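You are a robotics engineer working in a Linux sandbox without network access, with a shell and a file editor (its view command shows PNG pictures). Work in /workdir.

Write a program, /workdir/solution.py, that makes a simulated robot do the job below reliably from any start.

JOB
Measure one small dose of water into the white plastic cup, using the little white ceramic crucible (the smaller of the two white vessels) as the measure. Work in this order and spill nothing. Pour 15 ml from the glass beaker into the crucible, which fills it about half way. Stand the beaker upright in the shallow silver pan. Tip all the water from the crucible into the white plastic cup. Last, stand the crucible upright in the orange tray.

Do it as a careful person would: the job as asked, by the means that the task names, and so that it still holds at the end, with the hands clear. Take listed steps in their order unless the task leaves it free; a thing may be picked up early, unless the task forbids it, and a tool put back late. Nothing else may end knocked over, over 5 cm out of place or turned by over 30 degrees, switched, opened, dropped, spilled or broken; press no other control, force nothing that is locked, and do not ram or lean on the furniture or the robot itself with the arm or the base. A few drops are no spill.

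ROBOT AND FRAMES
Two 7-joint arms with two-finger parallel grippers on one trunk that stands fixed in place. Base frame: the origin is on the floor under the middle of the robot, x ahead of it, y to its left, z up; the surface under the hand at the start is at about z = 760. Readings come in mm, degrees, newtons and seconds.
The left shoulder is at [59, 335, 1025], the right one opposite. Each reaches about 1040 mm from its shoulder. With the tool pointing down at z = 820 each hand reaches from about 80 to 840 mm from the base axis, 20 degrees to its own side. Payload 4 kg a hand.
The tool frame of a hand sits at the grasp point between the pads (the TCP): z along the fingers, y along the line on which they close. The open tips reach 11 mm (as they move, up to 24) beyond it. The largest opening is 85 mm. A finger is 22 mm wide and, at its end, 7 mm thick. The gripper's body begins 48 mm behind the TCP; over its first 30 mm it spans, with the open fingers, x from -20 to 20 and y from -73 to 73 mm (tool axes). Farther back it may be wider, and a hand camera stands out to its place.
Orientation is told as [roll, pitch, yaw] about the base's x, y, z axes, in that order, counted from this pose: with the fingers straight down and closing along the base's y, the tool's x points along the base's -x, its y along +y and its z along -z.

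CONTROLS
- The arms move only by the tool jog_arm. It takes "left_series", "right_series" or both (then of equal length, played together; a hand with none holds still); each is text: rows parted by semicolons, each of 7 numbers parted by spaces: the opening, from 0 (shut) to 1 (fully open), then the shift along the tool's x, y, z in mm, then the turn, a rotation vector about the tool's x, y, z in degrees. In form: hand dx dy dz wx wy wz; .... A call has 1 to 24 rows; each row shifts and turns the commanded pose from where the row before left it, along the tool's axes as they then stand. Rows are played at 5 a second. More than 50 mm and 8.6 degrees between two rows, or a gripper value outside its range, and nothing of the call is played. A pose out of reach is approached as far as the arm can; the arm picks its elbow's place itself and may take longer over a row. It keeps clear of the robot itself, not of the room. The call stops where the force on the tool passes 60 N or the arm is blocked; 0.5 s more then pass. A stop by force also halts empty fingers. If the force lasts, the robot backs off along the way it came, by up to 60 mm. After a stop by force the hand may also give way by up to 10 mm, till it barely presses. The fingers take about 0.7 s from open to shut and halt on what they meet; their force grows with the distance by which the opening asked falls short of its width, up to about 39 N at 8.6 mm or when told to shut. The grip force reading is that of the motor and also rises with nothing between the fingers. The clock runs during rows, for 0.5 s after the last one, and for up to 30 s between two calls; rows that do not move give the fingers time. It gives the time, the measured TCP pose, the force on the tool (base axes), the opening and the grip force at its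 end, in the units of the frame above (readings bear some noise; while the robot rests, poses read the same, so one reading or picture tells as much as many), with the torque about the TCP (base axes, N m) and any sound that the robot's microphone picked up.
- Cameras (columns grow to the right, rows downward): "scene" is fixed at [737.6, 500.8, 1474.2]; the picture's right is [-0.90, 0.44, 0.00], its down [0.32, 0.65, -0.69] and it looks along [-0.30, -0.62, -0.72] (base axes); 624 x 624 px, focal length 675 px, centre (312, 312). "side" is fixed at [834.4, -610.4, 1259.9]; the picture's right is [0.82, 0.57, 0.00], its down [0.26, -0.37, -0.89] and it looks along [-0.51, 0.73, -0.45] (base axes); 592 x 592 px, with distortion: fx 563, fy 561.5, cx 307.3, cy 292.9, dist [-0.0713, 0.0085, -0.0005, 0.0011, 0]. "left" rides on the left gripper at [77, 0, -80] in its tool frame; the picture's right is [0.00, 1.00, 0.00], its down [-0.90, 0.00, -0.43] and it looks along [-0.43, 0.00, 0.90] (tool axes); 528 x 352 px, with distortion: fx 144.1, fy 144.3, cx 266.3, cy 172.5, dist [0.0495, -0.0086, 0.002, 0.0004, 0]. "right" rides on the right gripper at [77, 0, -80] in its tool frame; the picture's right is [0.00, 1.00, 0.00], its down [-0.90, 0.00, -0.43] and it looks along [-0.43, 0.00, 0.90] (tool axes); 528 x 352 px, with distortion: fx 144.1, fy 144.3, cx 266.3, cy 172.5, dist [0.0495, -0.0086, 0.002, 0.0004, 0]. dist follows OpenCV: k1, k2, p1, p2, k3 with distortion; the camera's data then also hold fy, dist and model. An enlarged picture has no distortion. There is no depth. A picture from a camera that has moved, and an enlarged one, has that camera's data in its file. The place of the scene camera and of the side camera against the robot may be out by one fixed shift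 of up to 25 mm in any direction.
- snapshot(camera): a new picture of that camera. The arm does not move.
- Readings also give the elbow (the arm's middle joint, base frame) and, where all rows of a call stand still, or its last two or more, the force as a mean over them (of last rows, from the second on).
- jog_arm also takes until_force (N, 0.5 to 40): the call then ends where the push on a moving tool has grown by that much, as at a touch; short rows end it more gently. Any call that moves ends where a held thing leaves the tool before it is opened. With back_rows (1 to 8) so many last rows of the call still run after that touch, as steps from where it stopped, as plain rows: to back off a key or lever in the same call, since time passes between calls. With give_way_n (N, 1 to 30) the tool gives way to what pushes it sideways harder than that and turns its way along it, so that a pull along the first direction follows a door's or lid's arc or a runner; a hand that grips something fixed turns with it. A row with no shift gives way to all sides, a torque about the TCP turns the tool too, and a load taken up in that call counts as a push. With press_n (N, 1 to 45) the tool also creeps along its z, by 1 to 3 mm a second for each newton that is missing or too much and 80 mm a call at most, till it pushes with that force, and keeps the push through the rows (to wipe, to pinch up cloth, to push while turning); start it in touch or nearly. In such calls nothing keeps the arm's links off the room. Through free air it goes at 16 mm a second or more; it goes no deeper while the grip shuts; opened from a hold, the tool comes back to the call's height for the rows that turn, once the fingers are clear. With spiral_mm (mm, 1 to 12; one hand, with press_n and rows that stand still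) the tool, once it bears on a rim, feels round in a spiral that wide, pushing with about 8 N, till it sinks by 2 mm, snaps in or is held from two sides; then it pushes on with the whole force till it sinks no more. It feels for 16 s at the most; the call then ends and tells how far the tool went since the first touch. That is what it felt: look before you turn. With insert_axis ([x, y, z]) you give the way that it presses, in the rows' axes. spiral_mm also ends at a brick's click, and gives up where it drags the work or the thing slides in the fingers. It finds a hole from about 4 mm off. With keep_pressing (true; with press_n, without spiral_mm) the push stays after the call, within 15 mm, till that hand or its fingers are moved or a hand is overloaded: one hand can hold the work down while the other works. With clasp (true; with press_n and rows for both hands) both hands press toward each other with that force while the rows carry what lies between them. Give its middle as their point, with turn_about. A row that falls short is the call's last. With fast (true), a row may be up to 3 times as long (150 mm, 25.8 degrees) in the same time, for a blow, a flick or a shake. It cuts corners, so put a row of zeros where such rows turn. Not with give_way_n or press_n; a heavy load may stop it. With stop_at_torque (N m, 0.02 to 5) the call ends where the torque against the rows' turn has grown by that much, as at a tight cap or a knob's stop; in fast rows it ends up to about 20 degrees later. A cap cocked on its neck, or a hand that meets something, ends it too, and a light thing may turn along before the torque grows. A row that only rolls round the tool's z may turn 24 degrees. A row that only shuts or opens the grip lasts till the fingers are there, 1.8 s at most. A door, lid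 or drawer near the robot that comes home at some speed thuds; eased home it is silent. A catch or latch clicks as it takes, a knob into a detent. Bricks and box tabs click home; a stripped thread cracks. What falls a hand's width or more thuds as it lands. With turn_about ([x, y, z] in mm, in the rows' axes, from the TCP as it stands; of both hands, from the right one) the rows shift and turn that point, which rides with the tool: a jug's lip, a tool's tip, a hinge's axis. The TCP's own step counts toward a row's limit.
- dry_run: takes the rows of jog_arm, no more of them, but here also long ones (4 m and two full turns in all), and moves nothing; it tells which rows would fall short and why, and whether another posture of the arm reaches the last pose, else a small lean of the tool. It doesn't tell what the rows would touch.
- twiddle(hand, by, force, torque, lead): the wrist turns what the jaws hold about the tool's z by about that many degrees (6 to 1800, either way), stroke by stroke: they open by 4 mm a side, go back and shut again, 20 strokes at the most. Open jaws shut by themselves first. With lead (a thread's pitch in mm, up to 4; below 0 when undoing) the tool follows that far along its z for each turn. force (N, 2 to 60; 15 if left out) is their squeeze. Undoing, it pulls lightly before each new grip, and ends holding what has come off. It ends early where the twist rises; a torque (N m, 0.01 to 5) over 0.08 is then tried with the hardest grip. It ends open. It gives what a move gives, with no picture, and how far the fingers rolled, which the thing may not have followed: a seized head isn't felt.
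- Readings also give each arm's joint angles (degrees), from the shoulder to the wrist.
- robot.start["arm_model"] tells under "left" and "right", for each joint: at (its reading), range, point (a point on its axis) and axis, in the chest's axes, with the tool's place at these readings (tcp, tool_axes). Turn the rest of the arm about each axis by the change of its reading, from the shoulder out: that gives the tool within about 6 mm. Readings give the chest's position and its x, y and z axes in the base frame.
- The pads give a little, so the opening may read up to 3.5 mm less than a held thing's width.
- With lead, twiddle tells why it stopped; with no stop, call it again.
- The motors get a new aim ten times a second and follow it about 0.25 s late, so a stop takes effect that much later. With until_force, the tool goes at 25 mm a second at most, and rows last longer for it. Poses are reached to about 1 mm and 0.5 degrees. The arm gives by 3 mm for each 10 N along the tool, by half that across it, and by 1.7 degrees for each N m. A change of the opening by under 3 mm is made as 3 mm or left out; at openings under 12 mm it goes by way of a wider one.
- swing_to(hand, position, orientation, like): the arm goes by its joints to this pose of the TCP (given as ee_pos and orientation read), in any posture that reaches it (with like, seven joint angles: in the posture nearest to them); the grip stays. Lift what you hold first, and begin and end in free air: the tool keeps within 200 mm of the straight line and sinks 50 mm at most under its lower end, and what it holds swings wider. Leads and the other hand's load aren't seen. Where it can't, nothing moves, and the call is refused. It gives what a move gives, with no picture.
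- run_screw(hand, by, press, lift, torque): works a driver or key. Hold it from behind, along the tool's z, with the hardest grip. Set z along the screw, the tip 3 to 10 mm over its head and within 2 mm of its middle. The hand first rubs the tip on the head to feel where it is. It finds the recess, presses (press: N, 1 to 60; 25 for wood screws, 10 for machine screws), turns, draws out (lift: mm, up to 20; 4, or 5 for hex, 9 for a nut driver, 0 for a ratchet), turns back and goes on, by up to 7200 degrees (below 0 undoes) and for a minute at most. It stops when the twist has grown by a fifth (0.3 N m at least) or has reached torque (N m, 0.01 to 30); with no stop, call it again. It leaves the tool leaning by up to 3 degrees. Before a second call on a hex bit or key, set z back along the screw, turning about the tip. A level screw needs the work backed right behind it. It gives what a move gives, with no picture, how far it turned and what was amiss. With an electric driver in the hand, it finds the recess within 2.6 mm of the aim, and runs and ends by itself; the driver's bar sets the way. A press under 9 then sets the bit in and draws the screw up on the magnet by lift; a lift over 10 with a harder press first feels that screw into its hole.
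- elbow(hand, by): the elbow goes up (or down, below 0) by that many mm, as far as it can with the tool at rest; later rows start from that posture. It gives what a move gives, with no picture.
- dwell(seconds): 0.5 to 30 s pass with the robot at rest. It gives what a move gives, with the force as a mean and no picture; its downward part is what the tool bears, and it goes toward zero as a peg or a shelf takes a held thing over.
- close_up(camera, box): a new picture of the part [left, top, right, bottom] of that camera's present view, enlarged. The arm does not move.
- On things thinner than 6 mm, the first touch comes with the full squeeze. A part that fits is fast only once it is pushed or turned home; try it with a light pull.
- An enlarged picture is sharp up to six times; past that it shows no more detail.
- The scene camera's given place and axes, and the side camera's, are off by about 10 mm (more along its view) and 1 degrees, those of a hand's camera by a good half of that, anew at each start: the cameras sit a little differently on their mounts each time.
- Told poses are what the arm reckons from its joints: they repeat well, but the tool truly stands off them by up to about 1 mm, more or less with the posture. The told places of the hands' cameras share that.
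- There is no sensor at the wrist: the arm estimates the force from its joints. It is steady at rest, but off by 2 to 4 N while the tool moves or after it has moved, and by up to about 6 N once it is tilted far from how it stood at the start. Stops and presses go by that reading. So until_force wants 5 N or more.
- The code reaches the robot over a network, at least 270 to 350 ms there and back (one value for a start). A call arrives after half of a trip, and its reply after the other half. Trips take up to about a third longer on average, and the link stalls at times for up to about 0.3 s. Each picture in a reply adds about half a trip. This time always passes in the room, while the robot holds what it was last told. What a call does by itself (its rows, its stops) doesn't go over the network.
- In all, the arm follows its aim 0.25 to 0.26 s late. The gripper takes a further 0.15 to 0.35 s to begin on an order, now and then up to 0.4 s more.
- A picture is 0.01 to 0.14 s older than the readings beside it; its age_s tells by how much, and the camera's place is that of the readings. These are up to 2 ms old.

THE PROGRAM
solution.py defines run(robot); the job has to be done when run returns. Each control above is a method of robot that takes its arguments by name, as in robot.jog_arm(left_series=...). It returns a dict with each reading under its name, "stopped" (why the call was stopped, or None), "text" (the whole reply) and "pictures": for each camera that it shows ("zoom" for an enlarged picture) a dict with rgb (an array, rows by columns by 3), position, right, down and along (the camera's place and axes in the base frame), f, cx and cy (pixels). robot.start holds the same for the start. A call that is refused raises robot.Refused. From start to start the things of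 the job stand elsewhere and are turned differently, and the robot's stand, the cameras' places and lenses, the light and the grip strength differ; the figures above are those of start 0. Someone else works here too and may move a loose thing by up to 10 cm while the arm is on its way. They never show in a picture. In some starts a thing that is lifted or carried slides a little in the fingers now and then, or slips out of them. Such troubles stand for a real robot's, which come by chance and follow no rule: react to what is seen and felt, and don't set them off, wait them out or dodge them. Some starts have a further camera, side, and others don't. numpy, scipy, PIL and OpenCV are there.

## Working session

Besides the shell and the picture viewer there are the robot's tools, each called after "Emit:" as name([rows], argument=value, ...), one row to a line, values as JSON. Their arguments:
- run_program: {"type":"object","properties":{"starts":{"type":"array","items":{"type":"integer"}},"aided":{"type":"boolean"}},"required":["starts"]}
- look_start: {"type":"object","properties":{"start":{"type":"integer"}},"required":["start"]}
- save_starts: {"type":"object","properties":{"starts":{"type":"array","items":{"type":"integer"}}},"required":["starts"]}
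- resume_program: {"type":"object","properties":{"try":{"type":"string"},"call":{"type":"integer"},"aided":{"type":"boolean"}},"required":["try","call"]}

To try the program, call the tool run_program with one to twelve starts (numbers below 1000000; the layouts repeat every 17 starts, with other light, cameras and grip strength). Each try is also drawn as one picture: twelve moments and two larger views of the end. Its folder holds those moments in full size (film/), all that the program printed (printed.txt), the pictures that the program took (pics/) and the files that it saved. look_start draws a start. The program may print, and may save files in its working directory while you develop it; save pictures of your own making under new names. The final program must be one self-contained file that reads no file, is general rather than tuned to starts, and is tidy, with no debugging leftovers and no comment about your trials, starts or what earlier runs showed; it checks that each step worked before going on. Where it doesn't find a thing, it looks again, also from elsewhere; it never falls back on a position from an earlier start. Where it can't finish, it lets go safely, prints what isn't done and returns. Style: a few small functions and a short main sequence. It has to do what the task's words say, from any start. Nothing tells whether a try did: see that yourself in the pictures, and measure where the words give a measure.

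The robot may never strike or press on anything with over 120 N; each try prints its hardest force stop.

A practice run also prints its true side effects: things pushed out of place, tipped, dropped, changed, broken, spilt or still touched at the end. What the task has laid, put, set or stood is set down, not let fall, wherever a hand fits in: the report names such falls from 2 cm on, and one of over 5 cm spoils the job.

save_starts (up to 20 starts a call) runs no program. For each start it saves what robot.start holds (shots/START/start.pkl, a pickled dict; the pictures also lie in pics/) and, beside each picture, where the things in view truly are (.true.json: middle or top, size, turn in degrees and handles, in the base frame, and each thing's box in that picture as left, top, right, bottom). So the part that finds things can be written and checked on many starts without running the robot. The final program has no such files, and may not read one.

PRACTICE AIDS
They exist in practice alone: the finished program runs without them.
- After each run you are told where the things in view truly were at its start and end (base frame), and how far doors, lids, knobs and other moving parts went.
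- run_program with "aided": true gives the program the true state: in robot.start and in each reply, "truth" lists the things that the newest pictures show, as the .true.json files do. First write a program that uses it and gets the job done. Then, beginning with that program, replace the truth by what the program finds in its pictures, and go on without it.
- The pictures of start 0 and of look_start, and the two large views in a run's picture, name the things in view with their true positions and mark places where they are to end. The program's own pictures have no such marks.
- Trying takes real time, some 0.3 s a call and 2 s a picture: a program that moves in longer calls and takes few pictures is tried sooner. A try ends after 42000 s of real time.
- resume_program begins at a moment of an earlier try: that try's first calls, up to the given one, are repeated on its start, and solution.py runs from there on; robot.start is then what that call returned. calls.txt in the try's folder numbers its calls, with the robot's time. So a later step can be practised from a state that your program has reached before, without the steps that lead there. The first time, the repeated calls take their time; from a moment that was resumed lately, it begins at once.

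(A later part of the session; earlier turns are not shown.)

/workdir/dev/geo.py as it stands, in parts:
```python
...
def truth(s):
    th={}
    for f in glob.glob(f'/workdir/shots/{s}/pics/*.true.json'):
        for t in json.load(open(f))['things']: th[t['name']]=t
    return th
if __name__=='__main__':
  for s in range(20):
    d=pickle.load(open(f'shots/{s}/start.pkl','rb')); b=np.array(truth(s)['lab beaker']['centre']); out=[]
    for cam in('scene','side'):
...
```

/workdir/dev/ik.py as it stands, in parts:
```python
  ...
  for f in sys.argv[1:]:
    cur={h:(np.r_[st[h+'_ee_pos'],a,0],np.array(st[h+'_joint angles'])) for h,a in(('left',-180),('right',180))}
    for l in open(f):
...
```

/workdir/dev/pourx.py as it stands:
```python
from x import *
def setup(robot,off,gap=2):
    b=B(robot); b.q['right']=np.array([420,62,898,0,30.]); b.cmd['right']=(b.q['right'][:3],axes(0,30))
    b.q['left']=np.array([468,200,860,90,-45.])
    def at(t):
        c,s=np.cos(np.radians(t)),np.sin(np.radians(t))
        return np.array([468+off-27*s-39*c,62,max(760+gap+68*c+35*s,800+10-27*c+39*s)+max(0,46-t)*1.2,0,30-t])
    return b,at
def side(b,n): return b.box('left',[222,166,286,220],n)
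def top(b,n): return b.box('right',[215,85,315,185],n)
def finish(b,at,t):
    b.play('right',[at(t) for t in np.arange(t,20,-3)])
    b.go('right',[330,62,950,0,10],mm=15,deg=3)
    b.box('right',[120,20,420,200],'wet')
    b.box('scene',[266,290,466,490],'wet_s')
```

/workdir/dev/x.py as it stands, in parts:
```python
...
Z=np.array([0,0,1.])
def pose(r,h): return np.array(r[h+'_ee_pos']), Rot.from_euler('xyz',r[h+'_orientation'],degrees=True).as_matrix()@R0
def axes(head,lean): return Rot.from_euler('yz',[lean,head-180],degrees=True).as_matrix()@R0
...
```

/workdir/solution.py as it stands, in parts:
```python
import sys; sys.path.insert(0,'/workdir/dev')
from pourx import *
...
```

View /tmp/a.png

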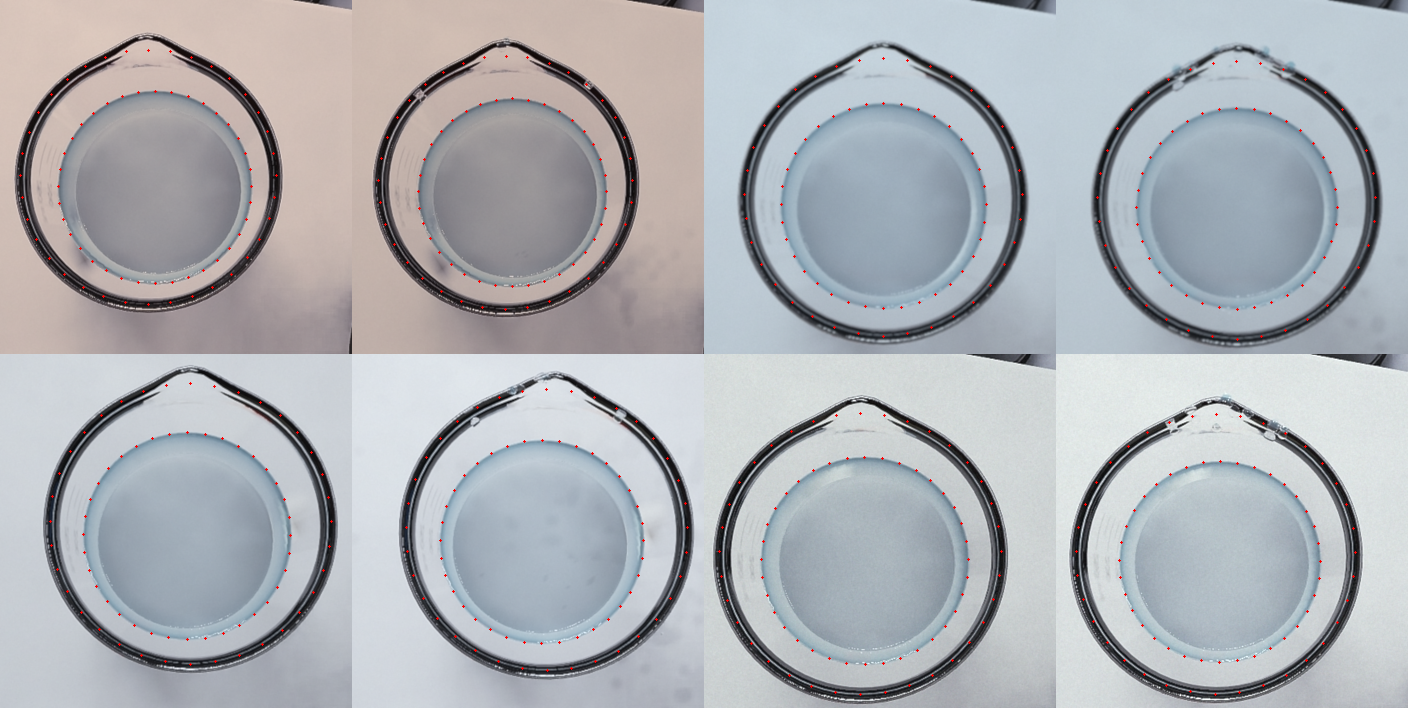

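```bash
cd /workdir
mkdir -p dev/parts; cat > dev/parts/10_base.py <<'E'
"""Measure 15 ml of water into the plastic cup, with the crucible as the measure.

Units are mm, ml and degrees. A pose is [x, y, z, heading, lean]: the hand's camera is on the
side of the compass heading, and the fingers lean that way from straight down. A vessel is held
with its pouring side toward the camera, so lessening the lean tips it.
"""
from dataclasses import dataclass, field
from itertools import product

import cv2
import numpy as np
from scipy.ndimage import map_coordinates
from scipy.optimize import brentq, least_squares, minimize
from scipy.spatial.transform import Rotation

DOSE = 15.0
TABLE = 760.0
UP = np.array([0.0, 0.0, 1.0])
CARRY_HEIGHT = 120.0    # of a carried vessel's foot, clear of the tallest thing
ALOFT = 915.0           # height at which empty fingers pass over everything
REST = {"left": [270, 390, 1050], "right": [270, -390, 1050]}
FAR = 3000.0
KEEP_OUT = np.array([   # boxes as two corners, with room for where the robot stands
    [[-FAR, -FAR, 0], [FAR, FAR, TABLE - 8]],       # desk
    [[860, -FAR, 0], [FAR, FAR, FAR]],              # wall
    [[485, -540, 1280], [FAR, 170, FAR]],           # wall cabinet
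    [[730, -FAR, 0], [FAR, -365, 1095]],            # monitor
    [[430, -FAR, 0], [FAR, -315, 790]],             # keyboard
    [[170, 350, 0], [FAR, FAR, 910]],               # bench
    [[250, 690, 0], [FAR, FAR, 1250]],              # instruments on the bench
    [[-FAR, -FAR, 0], [160, FAR, 880]],             # the robot's beam
    [[-60, -50, 0], [50, 50, FAR]]])                # the robot's mast


class Trouble(Exception):
    """A step did not work."""


@dataclass
class Thing:
    """An open vessel: its shape, and where it was last seen."""
    name: str
    radius: float               # of the rim's outer edge, or of the tray's corners
    height: float
    wall: float                 # width of the rim
    half: tuple = (0.0, 0.0)    # half lengths of the straight sides
    xy: np.ndarray = None
    heading: float = 0.0        # of the spout or of the long side

    @property
    def top(self):
        return np.r_[self.xy, TABLE + self.height]

    def distance(self, points):
        """From the points to the vessel's wall."""
        along, across = flat(self.heading), flat(self.heading + 90)
        offset = points - self.top
        x, y = abs(offset @ along) - self.half[0], abs(offset @ across) - self.half[1]
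        outside = np.hypot(np.maximum(x, 0), np.maximum(y, 0)) + np.minimum(np.maximum(x, y), 0)
        return np.hypot(outside - self.radius, np.maximum(offset[..., 2], 0))


@dataclass
class Grip:
    """How a vessel sits in the hand."""
    thing: Thing
    lean: float                 # the hand's lean at which the vessel is upright
    rim: np.ndarray             # the middle of its rim, in tool axes

    def pose(self, rim, heading, tilt=0.0):
        """The pose that puts the middle of the rim at this point."""
        turn = np.array([heading, self.lean - tilt])
        return np.r_[rim - tool_axes(turn) @ self.rim, turn]

    def above(self, xy, height, heading):
        """The pose that holds the vessel upright with its foot this high over the table."""
        return self.pose(np.r_[xy, TABLE + height + self.thing.height], heading)


def flat(heading):
    angle = np.radians(heading)
    return np.stack([np.cos(angle), np.sin(angle), 0 * angle], -1)


def bearing(vector):
    return np.degrees(np.arctan2(vector[1], vector[0]))


def wrap(angle):
    return (angle + 180) % 360 - 180


def cos_sin(angle):
    return np.cos(np.radians(angle)), np.sin(np.radians(angle))


def tool_axes(pose):
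    """The tool's axes, as columns, for poses that end in heading and lean."""
    ahead, (cos, sin) = flat(pose[..., -2]), cos_sin(pose[..., -1:])
    x, z = cos * ahead + sin * UP, sin * ahead - cos * UP
    return np.stack([x, np.cross(z, x), z], -1)


def backed_off(pose, distance):
    return pose - np.r_[tool_axes(pose)[:, 2] * distance, 0, 0]


def at_height(pose, z):
    return np.r_[pose[:2], z, pose[3:]]


E
cat > dev/parts/20_arm.py <<'E'
class Arm:
    """One arm: its readings, its moves, and a model to rehearse them on."""

    def __init__(self, robot, side):
        self.robot, self.side, self.reading = robot, side, robot.start
        self.model = {key: np.array(value) for key, value in robot.start["arm_model"][side].items()}
        self.chest = np.array(robot.start["chest position"])
        self.heading = {"left": -180.0, "right": 180.0}[side]
        self.opening, self.grip = 1.0, None
        self.lens = robot.start["pictures"][side]
        self.mount = self.axes.T @ (self.lens["position"] - self.position)
        self.mount_axes = self.axes.T @ np.stack([self.lens[k] for k in ("right", "down", "along")], 1)
        self.mount_error = None

    def read(self, name):
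        return np.array(self.reading[f"{self.side}_{name}"])

    @property
    def position(self):
        return self.read("ee_pos")

    @property
    def axes(self):
        turn = Rotation.from_euler("xyz", self.read("orientation"), degrees=True)
        return turn.as_matrix() * [-1, 1, -1]

    @property
    def pose(self):
        x, y, z = self.axes.T
        heading = self.heading + wrap(bearing(y) + 90 - self.heading)
        return np.r_[self.position, heading, np.degrees(np.arctan2(x[2], -z[2]))]

    def play(self, poses, **options):
        """One row for each pose, in one call. Tells whether the last pose was reached."""
        position, axes, rows = self.position, self.axes, []
        for pose in poses:
            turn = Rotation.from_matrix(axes.T @ tool_axes(pose)).as_rotvec(degrees=True)
            rows.append(" ".join(f"{v:.3f}" for v in [self.opening, *(pose[:3] - position) @ axes, *turn]))
            position, axes = pose[:3], tool_axes(pose)
        self.reading = self.robot.jog_arm(**{f"{self.side}_series": ";".join(rows)}, **options)
        self.heading = min((pose[3] for pose in poses), key=lambda h: abs(wrap(h - self.pose[3])))
        return not self.reading["stopped"] and np.abs(self.pose - poses[-1]).max() < 4

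    def glide(self, *poses, mm=None, degrees=None, **options):
        """Passes through the poses, easing in and out, at most so far in a row."""
        mm, degrees = mm or (22 if self.grip else 40), degrees or (6 if self.grip else 8)
        path = np.array([self.pose, *poses])
        steps = np.diff(path, axis=0)
        rows = np.maximum(np.linalg.norm(steps[:, :3], axis=1) / mm, np.linalg.norm(steps[:, 3:], axis=1) / degrees)
        marks = np.r_[0, np.cumsum(rows + 1e-6)]
        calls = int(marks[-1] // 14.5) + 1
        ease = np.linspace(0, 1, int(1.5 * marks[-1] / calls) + 3)[1:]
        for call in range(calls):
            times = (call + ease ** 2 * (3 - 2 * ease)) * marks[-1] / calls
            if not self.play(np.stack([np.interp(times, marks, column) for column in path.T], 1), **options):
                return False
        return True

    def go(self, *poses, **options):
        """Goes to each pose in turn."""
        for pose in poses:
            if not (self.glide(pose, **options) or self.glide(pose, **options)):
                raise Trouble(f"the {self.side} arm did not get to {np.round(pose)}")

    def set_fingers(self, width):
        self.opening = min(1.0, width / 85)
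        self.reading = self.robot.jog_arm(**{f"{self.side}_series": f"{self.opening:.3f} 0 0 0 0 0 0;" * 3
                                             + f"{self.opening:.3f} 0 0 0 0 0 0"})

    def chain(self, joints):
        """For rows of joint angles: TCP, tool axes, and a point on and direction of each joint."""
        turn, shift, points, axes = np.eye(3)[None], self.chest[None], [], []
        for point, axis, angle in zip(self.model["point"], self.model["axis"], (joints - self.model["at"]).T):
            cos, sin = cos_sin(angle[:, None, None])
            spin = cos * np.eye(3) + sin * np.cross(np.eye(3), axis) + (1 - cos) * np.outer(axis, axis)
            joint = turn @ point + shift
            turn = turn @ spin
            shift = joint - turn @ point
            points.append(turn @ point + shift)
            axes.append(turn @ axis)
        return (turn @ self.model["tcp"] + shift, turn @ self.model["tool_axes"].T,
                np.stack(points, 1), np.stack(axes, 1))

    def follow(self, joints, poses, lift=0.0):
        """The least change of the joints toward the poses that also lifts the elbow by so much."""
        tcp, tool, points, axes = self.chain(joints)
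        jacobian = np.concatenate([np.cross(axes, tcp[:, None] - points) / 300, axes], 2)
        turn = np.cross(tool, tool_axes(poses), axis=1).sum(2) / 2
        miss = np.c_[(poses[:, :3] - tcp) / 300, turn]
        inverse = np.linalg.solve(jacobian.transpose(0, 2, 1) @ jacobian + 1e-4 * np.eye(6), jacobian.transpose(0, 2, 1))
        change = np.einsum("nkj,nk->nj", inverse, miss)
        if np.any(lift):
            rise = np.cross(axes, points[:, 3:4] - points)[..., 2] * (np.arange(7) < 3)
            rise -= np.einsum("njk,nk->nj", jacobian, np.einsum("nkj,nj->nk", inverse, rise))
            size = np.linalg.norm(rise, axis=1, keepdims=True) + 1e-6
            change += rise / size * np.clip(lift[:, None] / size, -0.25, 0.25) * np.minimum(1, size / 15)
        return joints + np.degrees(np.clip(change, -0.5, 0.5))

    def leeway(self, joints, poses, things, width, load):
        """Roughly in mm, how far each posture is from a collision, a joint's limit or falling short."""
        tcp, tool, points, _ = self.chain(joints)
        hand = np.array([[x, y * side, z, radius] for side in (-1, 1) for x, y, z, radius in (
            (0, width / 2 + 3, 8, 9), (0, width / 2 + 7, -15, 13), (0, width / 4 + 28, -55, 24), (68, 22, -165, 30))]
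            + [[0, 0, z, 45] for z in (-100, -165, -235)] + [[-48, 0, -110, 28], [*self.mount - [0, 0, 10], 26]])
        hand_points = tcp[:, None] + hand[:, :3] @ tool.transpose(0, 2, 1)
        share = np.array([0, 0.25, 0.5, 0.75, 1])[:, None]
        links = np.concatenate([points[:, 3:4] * (1 - share) + points[:, 5:6] * share,
                                points[:, 3:4] * 0.7 + points[:, 1:2] * 0.3], 1)
        body, radii = np.concatenate([hand_points, links], 1), np.r_[hand[:, 3], [52] * 6]
        other_arm = np.sort([[-FAR, 200, 0], [340, FAR, FAR]] * np.array([1, -np.sign(REST[self.side][1]), 1]), 0)
        gaps = [np.linalg.norm(np.maximum(low - body, 0) + np.maximum(body - high, 0), axis=2) - radii
                for low, high in [*KEEP_OUT, other_arm]]
        gaps += [thing.distance(hand_points) - hand[:, 3] for thing in things]
        if load:
            spots, radius, obstacles = load
            gaps += [thing.distance(tcp[:, None] + spots @ tool.transpose(0, 2, 1)) - radius for thing in obstacles]
        low, high = self.model["range"].T
        gaps += [1.5 * (np.minimum(joints - low, high - joints) - 3), 0.7 * (joints[:, 3:4] - 18)]
        return np.concatenate(gaps, 1).min(1) - 5 * np.maximum(np.linalg.norm(poses[:, :3] - tcp, axis=1) - 4, 0)

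    def rehearse(self, joints, lifts, paths, things, width=85, load=None):
        """Simulates paths, each after a lift of the elbow: end joints, least leeway, joint travel."""
        least, travel = np.full(len(paths), np.inf), np.abs(lifts) / 4
        goal = self.chain(joints)[2][:, 3, 2] + lifts
        for _ in range(10 if np.any(lifts) else 0):
            joints = self.follow(joints, paths[:, 0], goal - self.chain(joints)[2][:, 3, 2])
        for begin, end in zip(paths.transpose(1, 0, 2), paths.transpose(1, 0, 2)[1:]):
            count = int(np.max(np.abs(end - begin) / [45, 45, 25, 18, 10])) + 1
            for share in np.arange(1, count + 1) / count:
                poses = begin + (end - begin) * share
                before, joints = joints, self.follow(self.follow(joints, poses), poses)
                travel = travel + np.abs(joints - before).max(1)
                least = np.minimum(least, self.leeway(joints, poses, things, width, load))
        return joints, least, travel


E
cat > dev/parts/40_plan.py <<'E'
@dataclass
class Course:
    """A rehearsed way through one or more stages of a job."""
    pose: np.ndarray
    joints: np.ndarray
    grip: Grip
    cost: float = 0.0
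    leeway: float = np.inf
    stages: list = field(default_factory=list)      # (lift of the elbow, path, grip) for each


def headings(pose, step=15):
    """Headings that the wrist may be able to turn to."""
    return pose[3] + np.arange(-270, 271, step)


def grasp_paths(thing):
    """Stage: over the thing, down beside it, and in along the fingers."""
    def options(pose, _):
        beaker = thing.name == "beaker"
        turns = thing.heading + np.array([-360, 0, 360]) if beaker else headings(pose, 20)
        for heading, lean in product(turns, (0, 10, 20, 30, 40, 50, 60) if beaker else (35, 45, 55)):
            cos, sin = cos_sin(lean)
            grip = Grip(thing, lean, np.array([sin, 0, -cos]) * ((26 - lean / 20) if beaker else 6))
            held = grip.above(thing.xy, 0, heading)
            near = backed_off(held, 75)
            if abs(heading - pose[3]) < 330:
                yield [at_height(near, ALOFT), near, held], grip, abs(lean - (30 if beaker else 45)) / 100
    return options


def tilted(grip, target, heading, tilt, gap=0.0):
    """The pose that has the held vessel's lip over the target, as low as is safe."""
    vessel, (cos, sin) = grip.thing, cos_sin(tilt)
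    if vessel.name == "beaker":
        reach, short = 39.5, 3.0
        height = max(2 + vessel.height * cos - 4.5 * sin, target.height + 12) + max(0, 40 - tilt)
    else:
        reach, short = vessel.radius, 5.0
        height = target.height + max(5 + vessel.height * cos - 8 * sin, 10)
    lip = np.r_[target.xy, TABLE + height + gap] - short * flat(heading)
    return grip.pose(lip - reach * (cos * flat(heading) - sin * UP), heading, tilt)


def pour_paths(target, tilts):
    """Stage: up, across upright, round to a heading while beginning to tip, over, and back."""
    def options(pose, grip):
        for heading, swing in product(headings(pose), (-70, 0, 70)):
            arrival = grip.above(target.xy - 40 * flat(heading + swing)[:2], CARRY_HEIGHT, heading + swing)
            curve = [tilted(grip, target, heading, tilt) for tilt in tilts]
            turned = tilted(grip, target, heading, tilts[0], gap=40)
            yield [at_height(pose, arrival[2]), arrival, turned, *curve, curve[1], turned], grip, abs(swing) / 1000
    return options


def place_paths(xy):
    """Stage: upright, across, down, and out along the fingers."""
    def options(pose, grip):
        for heading, swing in product(headings(pose), (-70, 0, 70)):
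            over, down = grip.above(xy, CARRY_HEIGHT, heading), grip.above(xy, 4, heading)
            risen = np.r_[pose[:2], max(pose[2], over[2]), pose[3] + swing, grip.lean]
            yield [risen, over, down, backed_off(down, 75)], grip, abs(swing) / 1000
    return options


def rehearse_stage(arm, courses, options, things, target, lifts):
    """Extends each course by each option. Keeps the best few for each way of holding the vessel."""
    trials = [(course, lift, np.array([course.pose, *path]), grip, bias) for course in courses
              for path, grip, bias in options(course.pose, course.grip) for lift in lifts]
    vessel, load = trials[0][3] and trials[0][3].thing, None
    others = [thing for thing in things if thing is not vessel]
    if courses[0].grip:
        depths = np.linspace(0.2, 0.85, 3)[:, None] * vessel.height
        spots = [grip.rim - depths * tool_axes(np.array([0, grip.lean]))[2] for _, _, _, grip, _ in trials]
        load = np.array(spots), vessel.radius + 4, [thing for thing in others if thing is not target]
    joints, leeway, travel = arm.rehearse(
        np.array([trial[0].joints for trial in trials]), np.array([trial[1] for trial in trials], float),
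        np.array([trial[2] for trial in trials]), others, min(85, 2 * vessel.radius + 16) if vessel else 85, load)
    costs = np.exp(-np.maximum(leeway, -5) / 12) + np.maximum(-leeway, 0) / 2 + travel / 2500
    longer = [Course(path[-1], end, grip, course.cost + bias + cost, min(course.leeway, least),
                     course.stages + [(lift, path[1:], grip)])
              for (course, lift, path, grip, bias), end, least, cost in zip(trials, joints, leeway, costs)]
    kept = {}
    for course in sorted(longer, key=lambda course: course.cost):
        kind = kept.setdefault(course.grip and course.grip.lean, [])
        if len(kind) < 3 and all(abs(course.pose[3] - other.pose[3]) > 40 for other in kind):
            kind.append(course)
    best = sorted((course for kind in kept.values() for course in kind), key=lambda course: course.cost)
    return [course for course in best if course.cost < best[0].cost + 3][:8]


def best_course(arm, stages, things, lifts=(0, -70, -150, -240, 70)):
    """The safest way through the stages, each given as (options, the thing it goes to)."""
    courses = [Course(arm.pose, arm.read("joint angles"), arm.grip)]
    for options, target in stages:
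        courses = rehearse_stage(arm, courses, options, things, target, lifts)
        lifts = (0, -90, 90)
    return courses[0]


E
cat > dev/build.sh <<'E'
cd /workdir; cat dev/parts/*.py > dev/sol.py
E
sh dev/build.sh; cat > dev/plantest.py <<'E'
import sys,pickle,time; sys.path.insert(0,'/workdir/dev')
from sol import *
from geo import truth
np.set_printoptions(suppress=True,precision=0,linewidth=200)
class R: pass
def mk():
    return dict(beaker=Thing('beaker',35.5,95,2.5),crucible=Thing('crucible',21,40,2.7),cup=Thing('cup',31,61,1),pan=Thing('pan',45,15,1),tray=Thing('tray',4,24,2,(53.5,33.5)))
NM={'beaker':'lab beaker','crucible':'crucible','cup':'plastic cup','pan':'weighing pan','tray':'small sample tray'}
def setup(s):
    r=R(); r.start=pickle.load(open(f'/workdir/shots/{s}/start.pkl','rb')); T=mk(); tr=truth(s)
    for k,t in T.items(): t.xy=np.array(tr[NM[k]]['centre'][:2]); t.heading=wrap(tr[NM[k]]['yaw']+180)
    return r,T
def put(arm,pose):
    j=arm.read('joint angles')[None]; j,l,t=arm.rehearse(j,np.zeros(1),np.array([[arm.pose,pose]]),[])
    arm.reading=dict(arm.reading); s=arm.side
    arm.reading[s+'_joint angles']=j[0]; arm.reading[s+'_ee_pos']=pose[:3]; arm.heading=pose[3]
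    arm.reading[s+'_orientation']=Rotation.from_matrix(tool_axes(pose)*[-1,1,-1]).as_euler('xyz',degrees=True)
def desc(c): return 'cost %.2f lee %.0f lean %d '%(c.cost,c.leeway,c.grip.lean)+' '.join('(%d h%d)'%(l,p[-1][3]) for l,p,g in c.stages)
if __name__=='__main__':
  for s in map(int,sys.argv[1:]):
    r,T=setup(s); things=list(T.values()); t0=time.time()
    a=Arm(r,'right'); put(a,np.array([330,-250,960,90,0.]))
    c=best_course(a,[(grasp_paths(T['beaker']),None),(pour_paths(T['crucible'],(25,40,52,63)),T['crucible']),(place_paths(T['pan'].xy),T['pan'])],things)
    print(s,'B',desc(c),'%.1fs'%(time.time()-t0),end=' | '); t0=time.time()
    T['beaker'].xy=T['pan'].xy
    a=Arm(r,'left'); put(a,np.array([330,250,960,-90,0.]))
    c=best_course(a,[(grasp_paths(T['crucible']),None),(pour_paths(T['cup'],(20,45,75,110)),T['cup']),(place_paths(T['tray'].xy),T['tray'])],things)
    print('C',desc(c),'%.1fs'%(time.time()-t0),flush=True)
E
export OMP_NUM_THREADS=1; (python3 dev/plantest.py 0 1 2 3 4 5 6 7 8 > /tmp/p1 & python3 dev/plantest.py 9 10 11 12 13 14 15 16 > /tmp/p2; wait); cat /tmp/p1 /tmp/p2
```

```text
0 B cost 8.94 lee -7 lean 0 (0 h190) (90 h-20) (-90 h-80) 1.2s | C cost 0.98 lee 10 lean 45 (0 h-100) (-90 h-100) (0 h35) 3.9s
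1 B cost 30.48 lee -26 lean 10 (0 h200) (90 h110) (-90 h20) 2.6s | C cost 1.22 lee 8 lean 45 (0 h40) (0 h55) (90 h-20) 4.0s
2 B cost 303.39 lee -465 lean 10 (0 h8) (-90 h128) (0 h53) 1.3s | C cost 0.85 lee 14 lean 45 (0 h-60) (-90 h45) (0 h75) 4.2s
3 B cost 0.99 lee 16 lean 50 (70 h-92) (0 h-17) (0 h-32) 3.1s | C cost 1.13 lee 14 lean 45 (-70 h20) (-90 h50) (0 h20) 4.0s
4 B cost 1.00 lee 15 lean 50 (0 h5) (90 h110) (0 h95) 2.6s | C cost 12.06 lee -20 lean 45 (0 h-120) (-90 h-165) (90 h-105) 2.8s
5 B cost 1.05 lee 9 lean 30 (-150 h4) (-90 h-26) (-90 h-26) 3.4s | C cost 0.94 lee 14 lean 45 (0 h-60) (0 h60) (90 h45) 5.0s
6 B cost 8.60 lee -13 lean 20 (-70 h-81) (90 h-51) (-90 h69) 3.3s | C cost 1.04 lee 12 lean 35 (0 h-100) (90 h-85) (0 h50) 3.4s
7 B cost 0.64 lee 19 lean 30 (0 h-61) (-90 h-16) (0 h-16) 3.6s | C cost 1.13 lee 8 lean 35 (0 h-60) (0 h-90) (0 h-60) 2.3s
8 B cost 0.41 lee 33 lean 40 (0 h53) (0 h98) (-90 h98) 3.3s | C cost 1.16 lee 11 lean 45 (0 h-40) (-90 h35) (0 h110) 4.2s
9 B cost 34.87 lee -30 lean 0 (0 h184) (-90 h259) (0 h214) 1.2s | C cost 1.16 lee 15 lean 35 (0 h-80) (-90 h-110) (-90 h40) 2.7s
10 B cost 1.57 lee 6 lean 40 (0 h-106) (0 h-31) (-90 h74) 2.2s | C cost 0.82 lee 14 lean 45 (0 h-100) (-90 h-130) (0 h-70) 4.3s
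11 B cost 415.50 lee -606 lean 0 (0 h-63) (0 h162) (90 h252) 1.4s | C cost 10.82 lee -16 lean 35 (0 h80) (-90 h-85) (90 h-85) 4.5s
12 B cost 32.57 lee -26 lean 10 (70 h-103) (-90 h-73) (0 h-88) 1.1s | C cost 0.82 lee 14 lean 45 (0 h-100) (0 h-115) (0 h-10) 5.2s
13 B cost 18.25 lee -30 lean 0 (0 h199) (0 h-56) (-90 h-116) 1.1s | C cost 1.12 lee 13 lean 35 (0 h40) (0 h40) (0 h-5) 2.9s
14 B cost 17.48 lee -31 lean 0 (0 h192) (0 h102) (-90 h147) 1.5s | C cost 0.91 lee 14 lean 45 (0 h-100) (0 h35) (0 h5) 3.7s
15 B cost 27.75 lee -20 lean 20 (-70 h171) (0 h141) (0 h51) 1.8s | C cost 0.90 lee 15 lean 35 (0 h-80) (0 h-95) (0 h-110) 3.9s
16 B cost 31.62 lee -31 lean 20 (-70 h132) (-90 h42) (0 h-3) 1.8s | C cost 0.80 lee 14 lean 45 (0 h-100) (-90 h-115) (0 h-85) 4.2s
```

```bash
cd /workdir; ls -R dev | head -50; cat dev/parts/10_base.py
```

```text
dev:
__pycache__
build.sh
cal1.py
geo.py
ik.py
parts
plantest.py
pourx.py
room.py
show.py
sol.py
tri.py
x.py

dev/__pycache__:
pourx.cpython-313.pyc
x.cpython-313.pyc

dev/parts:
10_base.py
20_arm.py
40_plan.py
"""Measure 15 ml of water into the plastic cup, with the crucible as the measure.

Units are mm, ml and degrees. A pose is [x, y, z, heading, lean]: the hand's camera is on the
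side of the compass heading, and the fingers lean that way from straight down. A vessel is held
with its pouring side toward the camera, so lessening the lean tips it.
"""
from dataclasses import dataclass, field
from itertools import product

import cv2
import numpy as np
from scipy.ndimage import map_coordinates
from scipy.optimize import brentq, least_squares, minimize
from scipy.spatial.transform import Rotation

DOSE = 15.0
TABLE = 760.0
UP = np.array([0.0, 0.0, 1.0])
CARRY_HEIGHT = 120.0    # of a carried vessel's foot, clear of the tallest thing
ALOFT = 915.0           # height at which empty fingers pass over everything
REST = {"left": [270, 390, 1050], "right": [270, -390, 1050]}
FAR = 3000.0
KEEP_OUT = np.array([   # boxes as two corners, with room for where the robot stands
    [[-FAR, -FAR, 0], [FAR, FAR, TABLE - 8]],       # desk
    [[860, -FAR, 0], [FAR, FAR, FAR]],              # wall
    [[485, -540, 1280], [FAR, 170, FAR]],           # wall cabinet
    [[730, -FAR, 0], [FAR, -365, 1095]],            # monitor
    [[430, -FAR, 0], [FAR, -315, 790]],             # keyboard
    [[170, 350, 0], [FAR, FAR, 910]],               # bench
    [[250, 690, 0], [FAR, FAR, 1250]],              # instruments on the bench
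    [[-FAR, -FAR, 0], [160, FAR, 880]],             # the robot's beam
    [[-60, -50, 0], [50, 50, FAR]]])                # the robot's mast


class Trouble(Exception):
    """A step did not work."""


@dataclass
class Thing:
    """An open vessel: its shape, and where it was last seen."""
    name: str
    radius: float               # of the rim's outer edge, or of the tray's corners
    height: float
    wall: float                 # width of the rim
    half: tuple = (0.0, 0.0)    # half lengths of the straight sides
    xy: np.ndarray = None
    heading: float = 0.0        # of the spout or of the long side

    @property
    def top(self):
        return np.r_[self.xy, TABLE + self.height]

    def distance(self, points):
        """From the points to the vessel's wall."""
        along, across = flat(self.heading), flat(self.heading + 90)
        offset = points - self.top
        x, y = abs(offset @ along) - self.half[0], abs(offset @ across) - self.half[1]
        outside = np.hypot(np.maximum(x, 0), np.maximum(y, 0)) + np.minimum(np.maximum(x, y), 0)
        return np.hypot(outside - self.radius, np.maximum(offset[..., 2], 0))


@dataclass
class Grip:
    """How a vessel sits in the hand."""
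    thing: Thing
    lean: float                 # the hand's lean at which the vessel is upright
    rim: np.ndarray             # the middle of its rim, in tool axes

    def pose(self, rim, heading, tilt=0.0):
        """The pose that puts the middle of the rim at this point."""
        turn = np.array([heading, self.lean - tilt])
        return np.r_[rim - tool_axes(turn) @ self.rim, turn]

    def above(self, xy, height, heading):
        """The pose that holds the vessel upright with its foot this high over the table."""
        return self.pose(np.r_[xy, TABLE + height + self.thing.height], heading)


def flat(heading):
    angle = np.radians(heading)
    return np.stack([np.cos(angle), np.sin(angle), 0 * angle], -1)


def bearing(vector):
    return np.degrees(np.arctan2(vector[1], vector[0]))


def wrap(angle):
    return (angle + 180) % 360 - 180


def cos_sin(angle):
    return np.cos(np.radians(angle)), np.sin(np.radians(angle))


def tool_axes(pose):
    """The tool's axes, as columns, for poses that end in heading and lean."""
    ahead, (cos, sin) = flat(pose[..., -2]), cos_sin(pose[..., -1:])
    x, z = cos * ahead + sin * UP, sin * ahead - cos * UP
    return np.stack([x, np.cross(z, x), z], -1)


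def backed_off(pose, distance):
    return pose - np.r_[tool_axes(pose)[:, 2] * distance, 0, 0]


def at_height(pose, z):
    return np.r_[pose[:2], z, pose[3:]]
```

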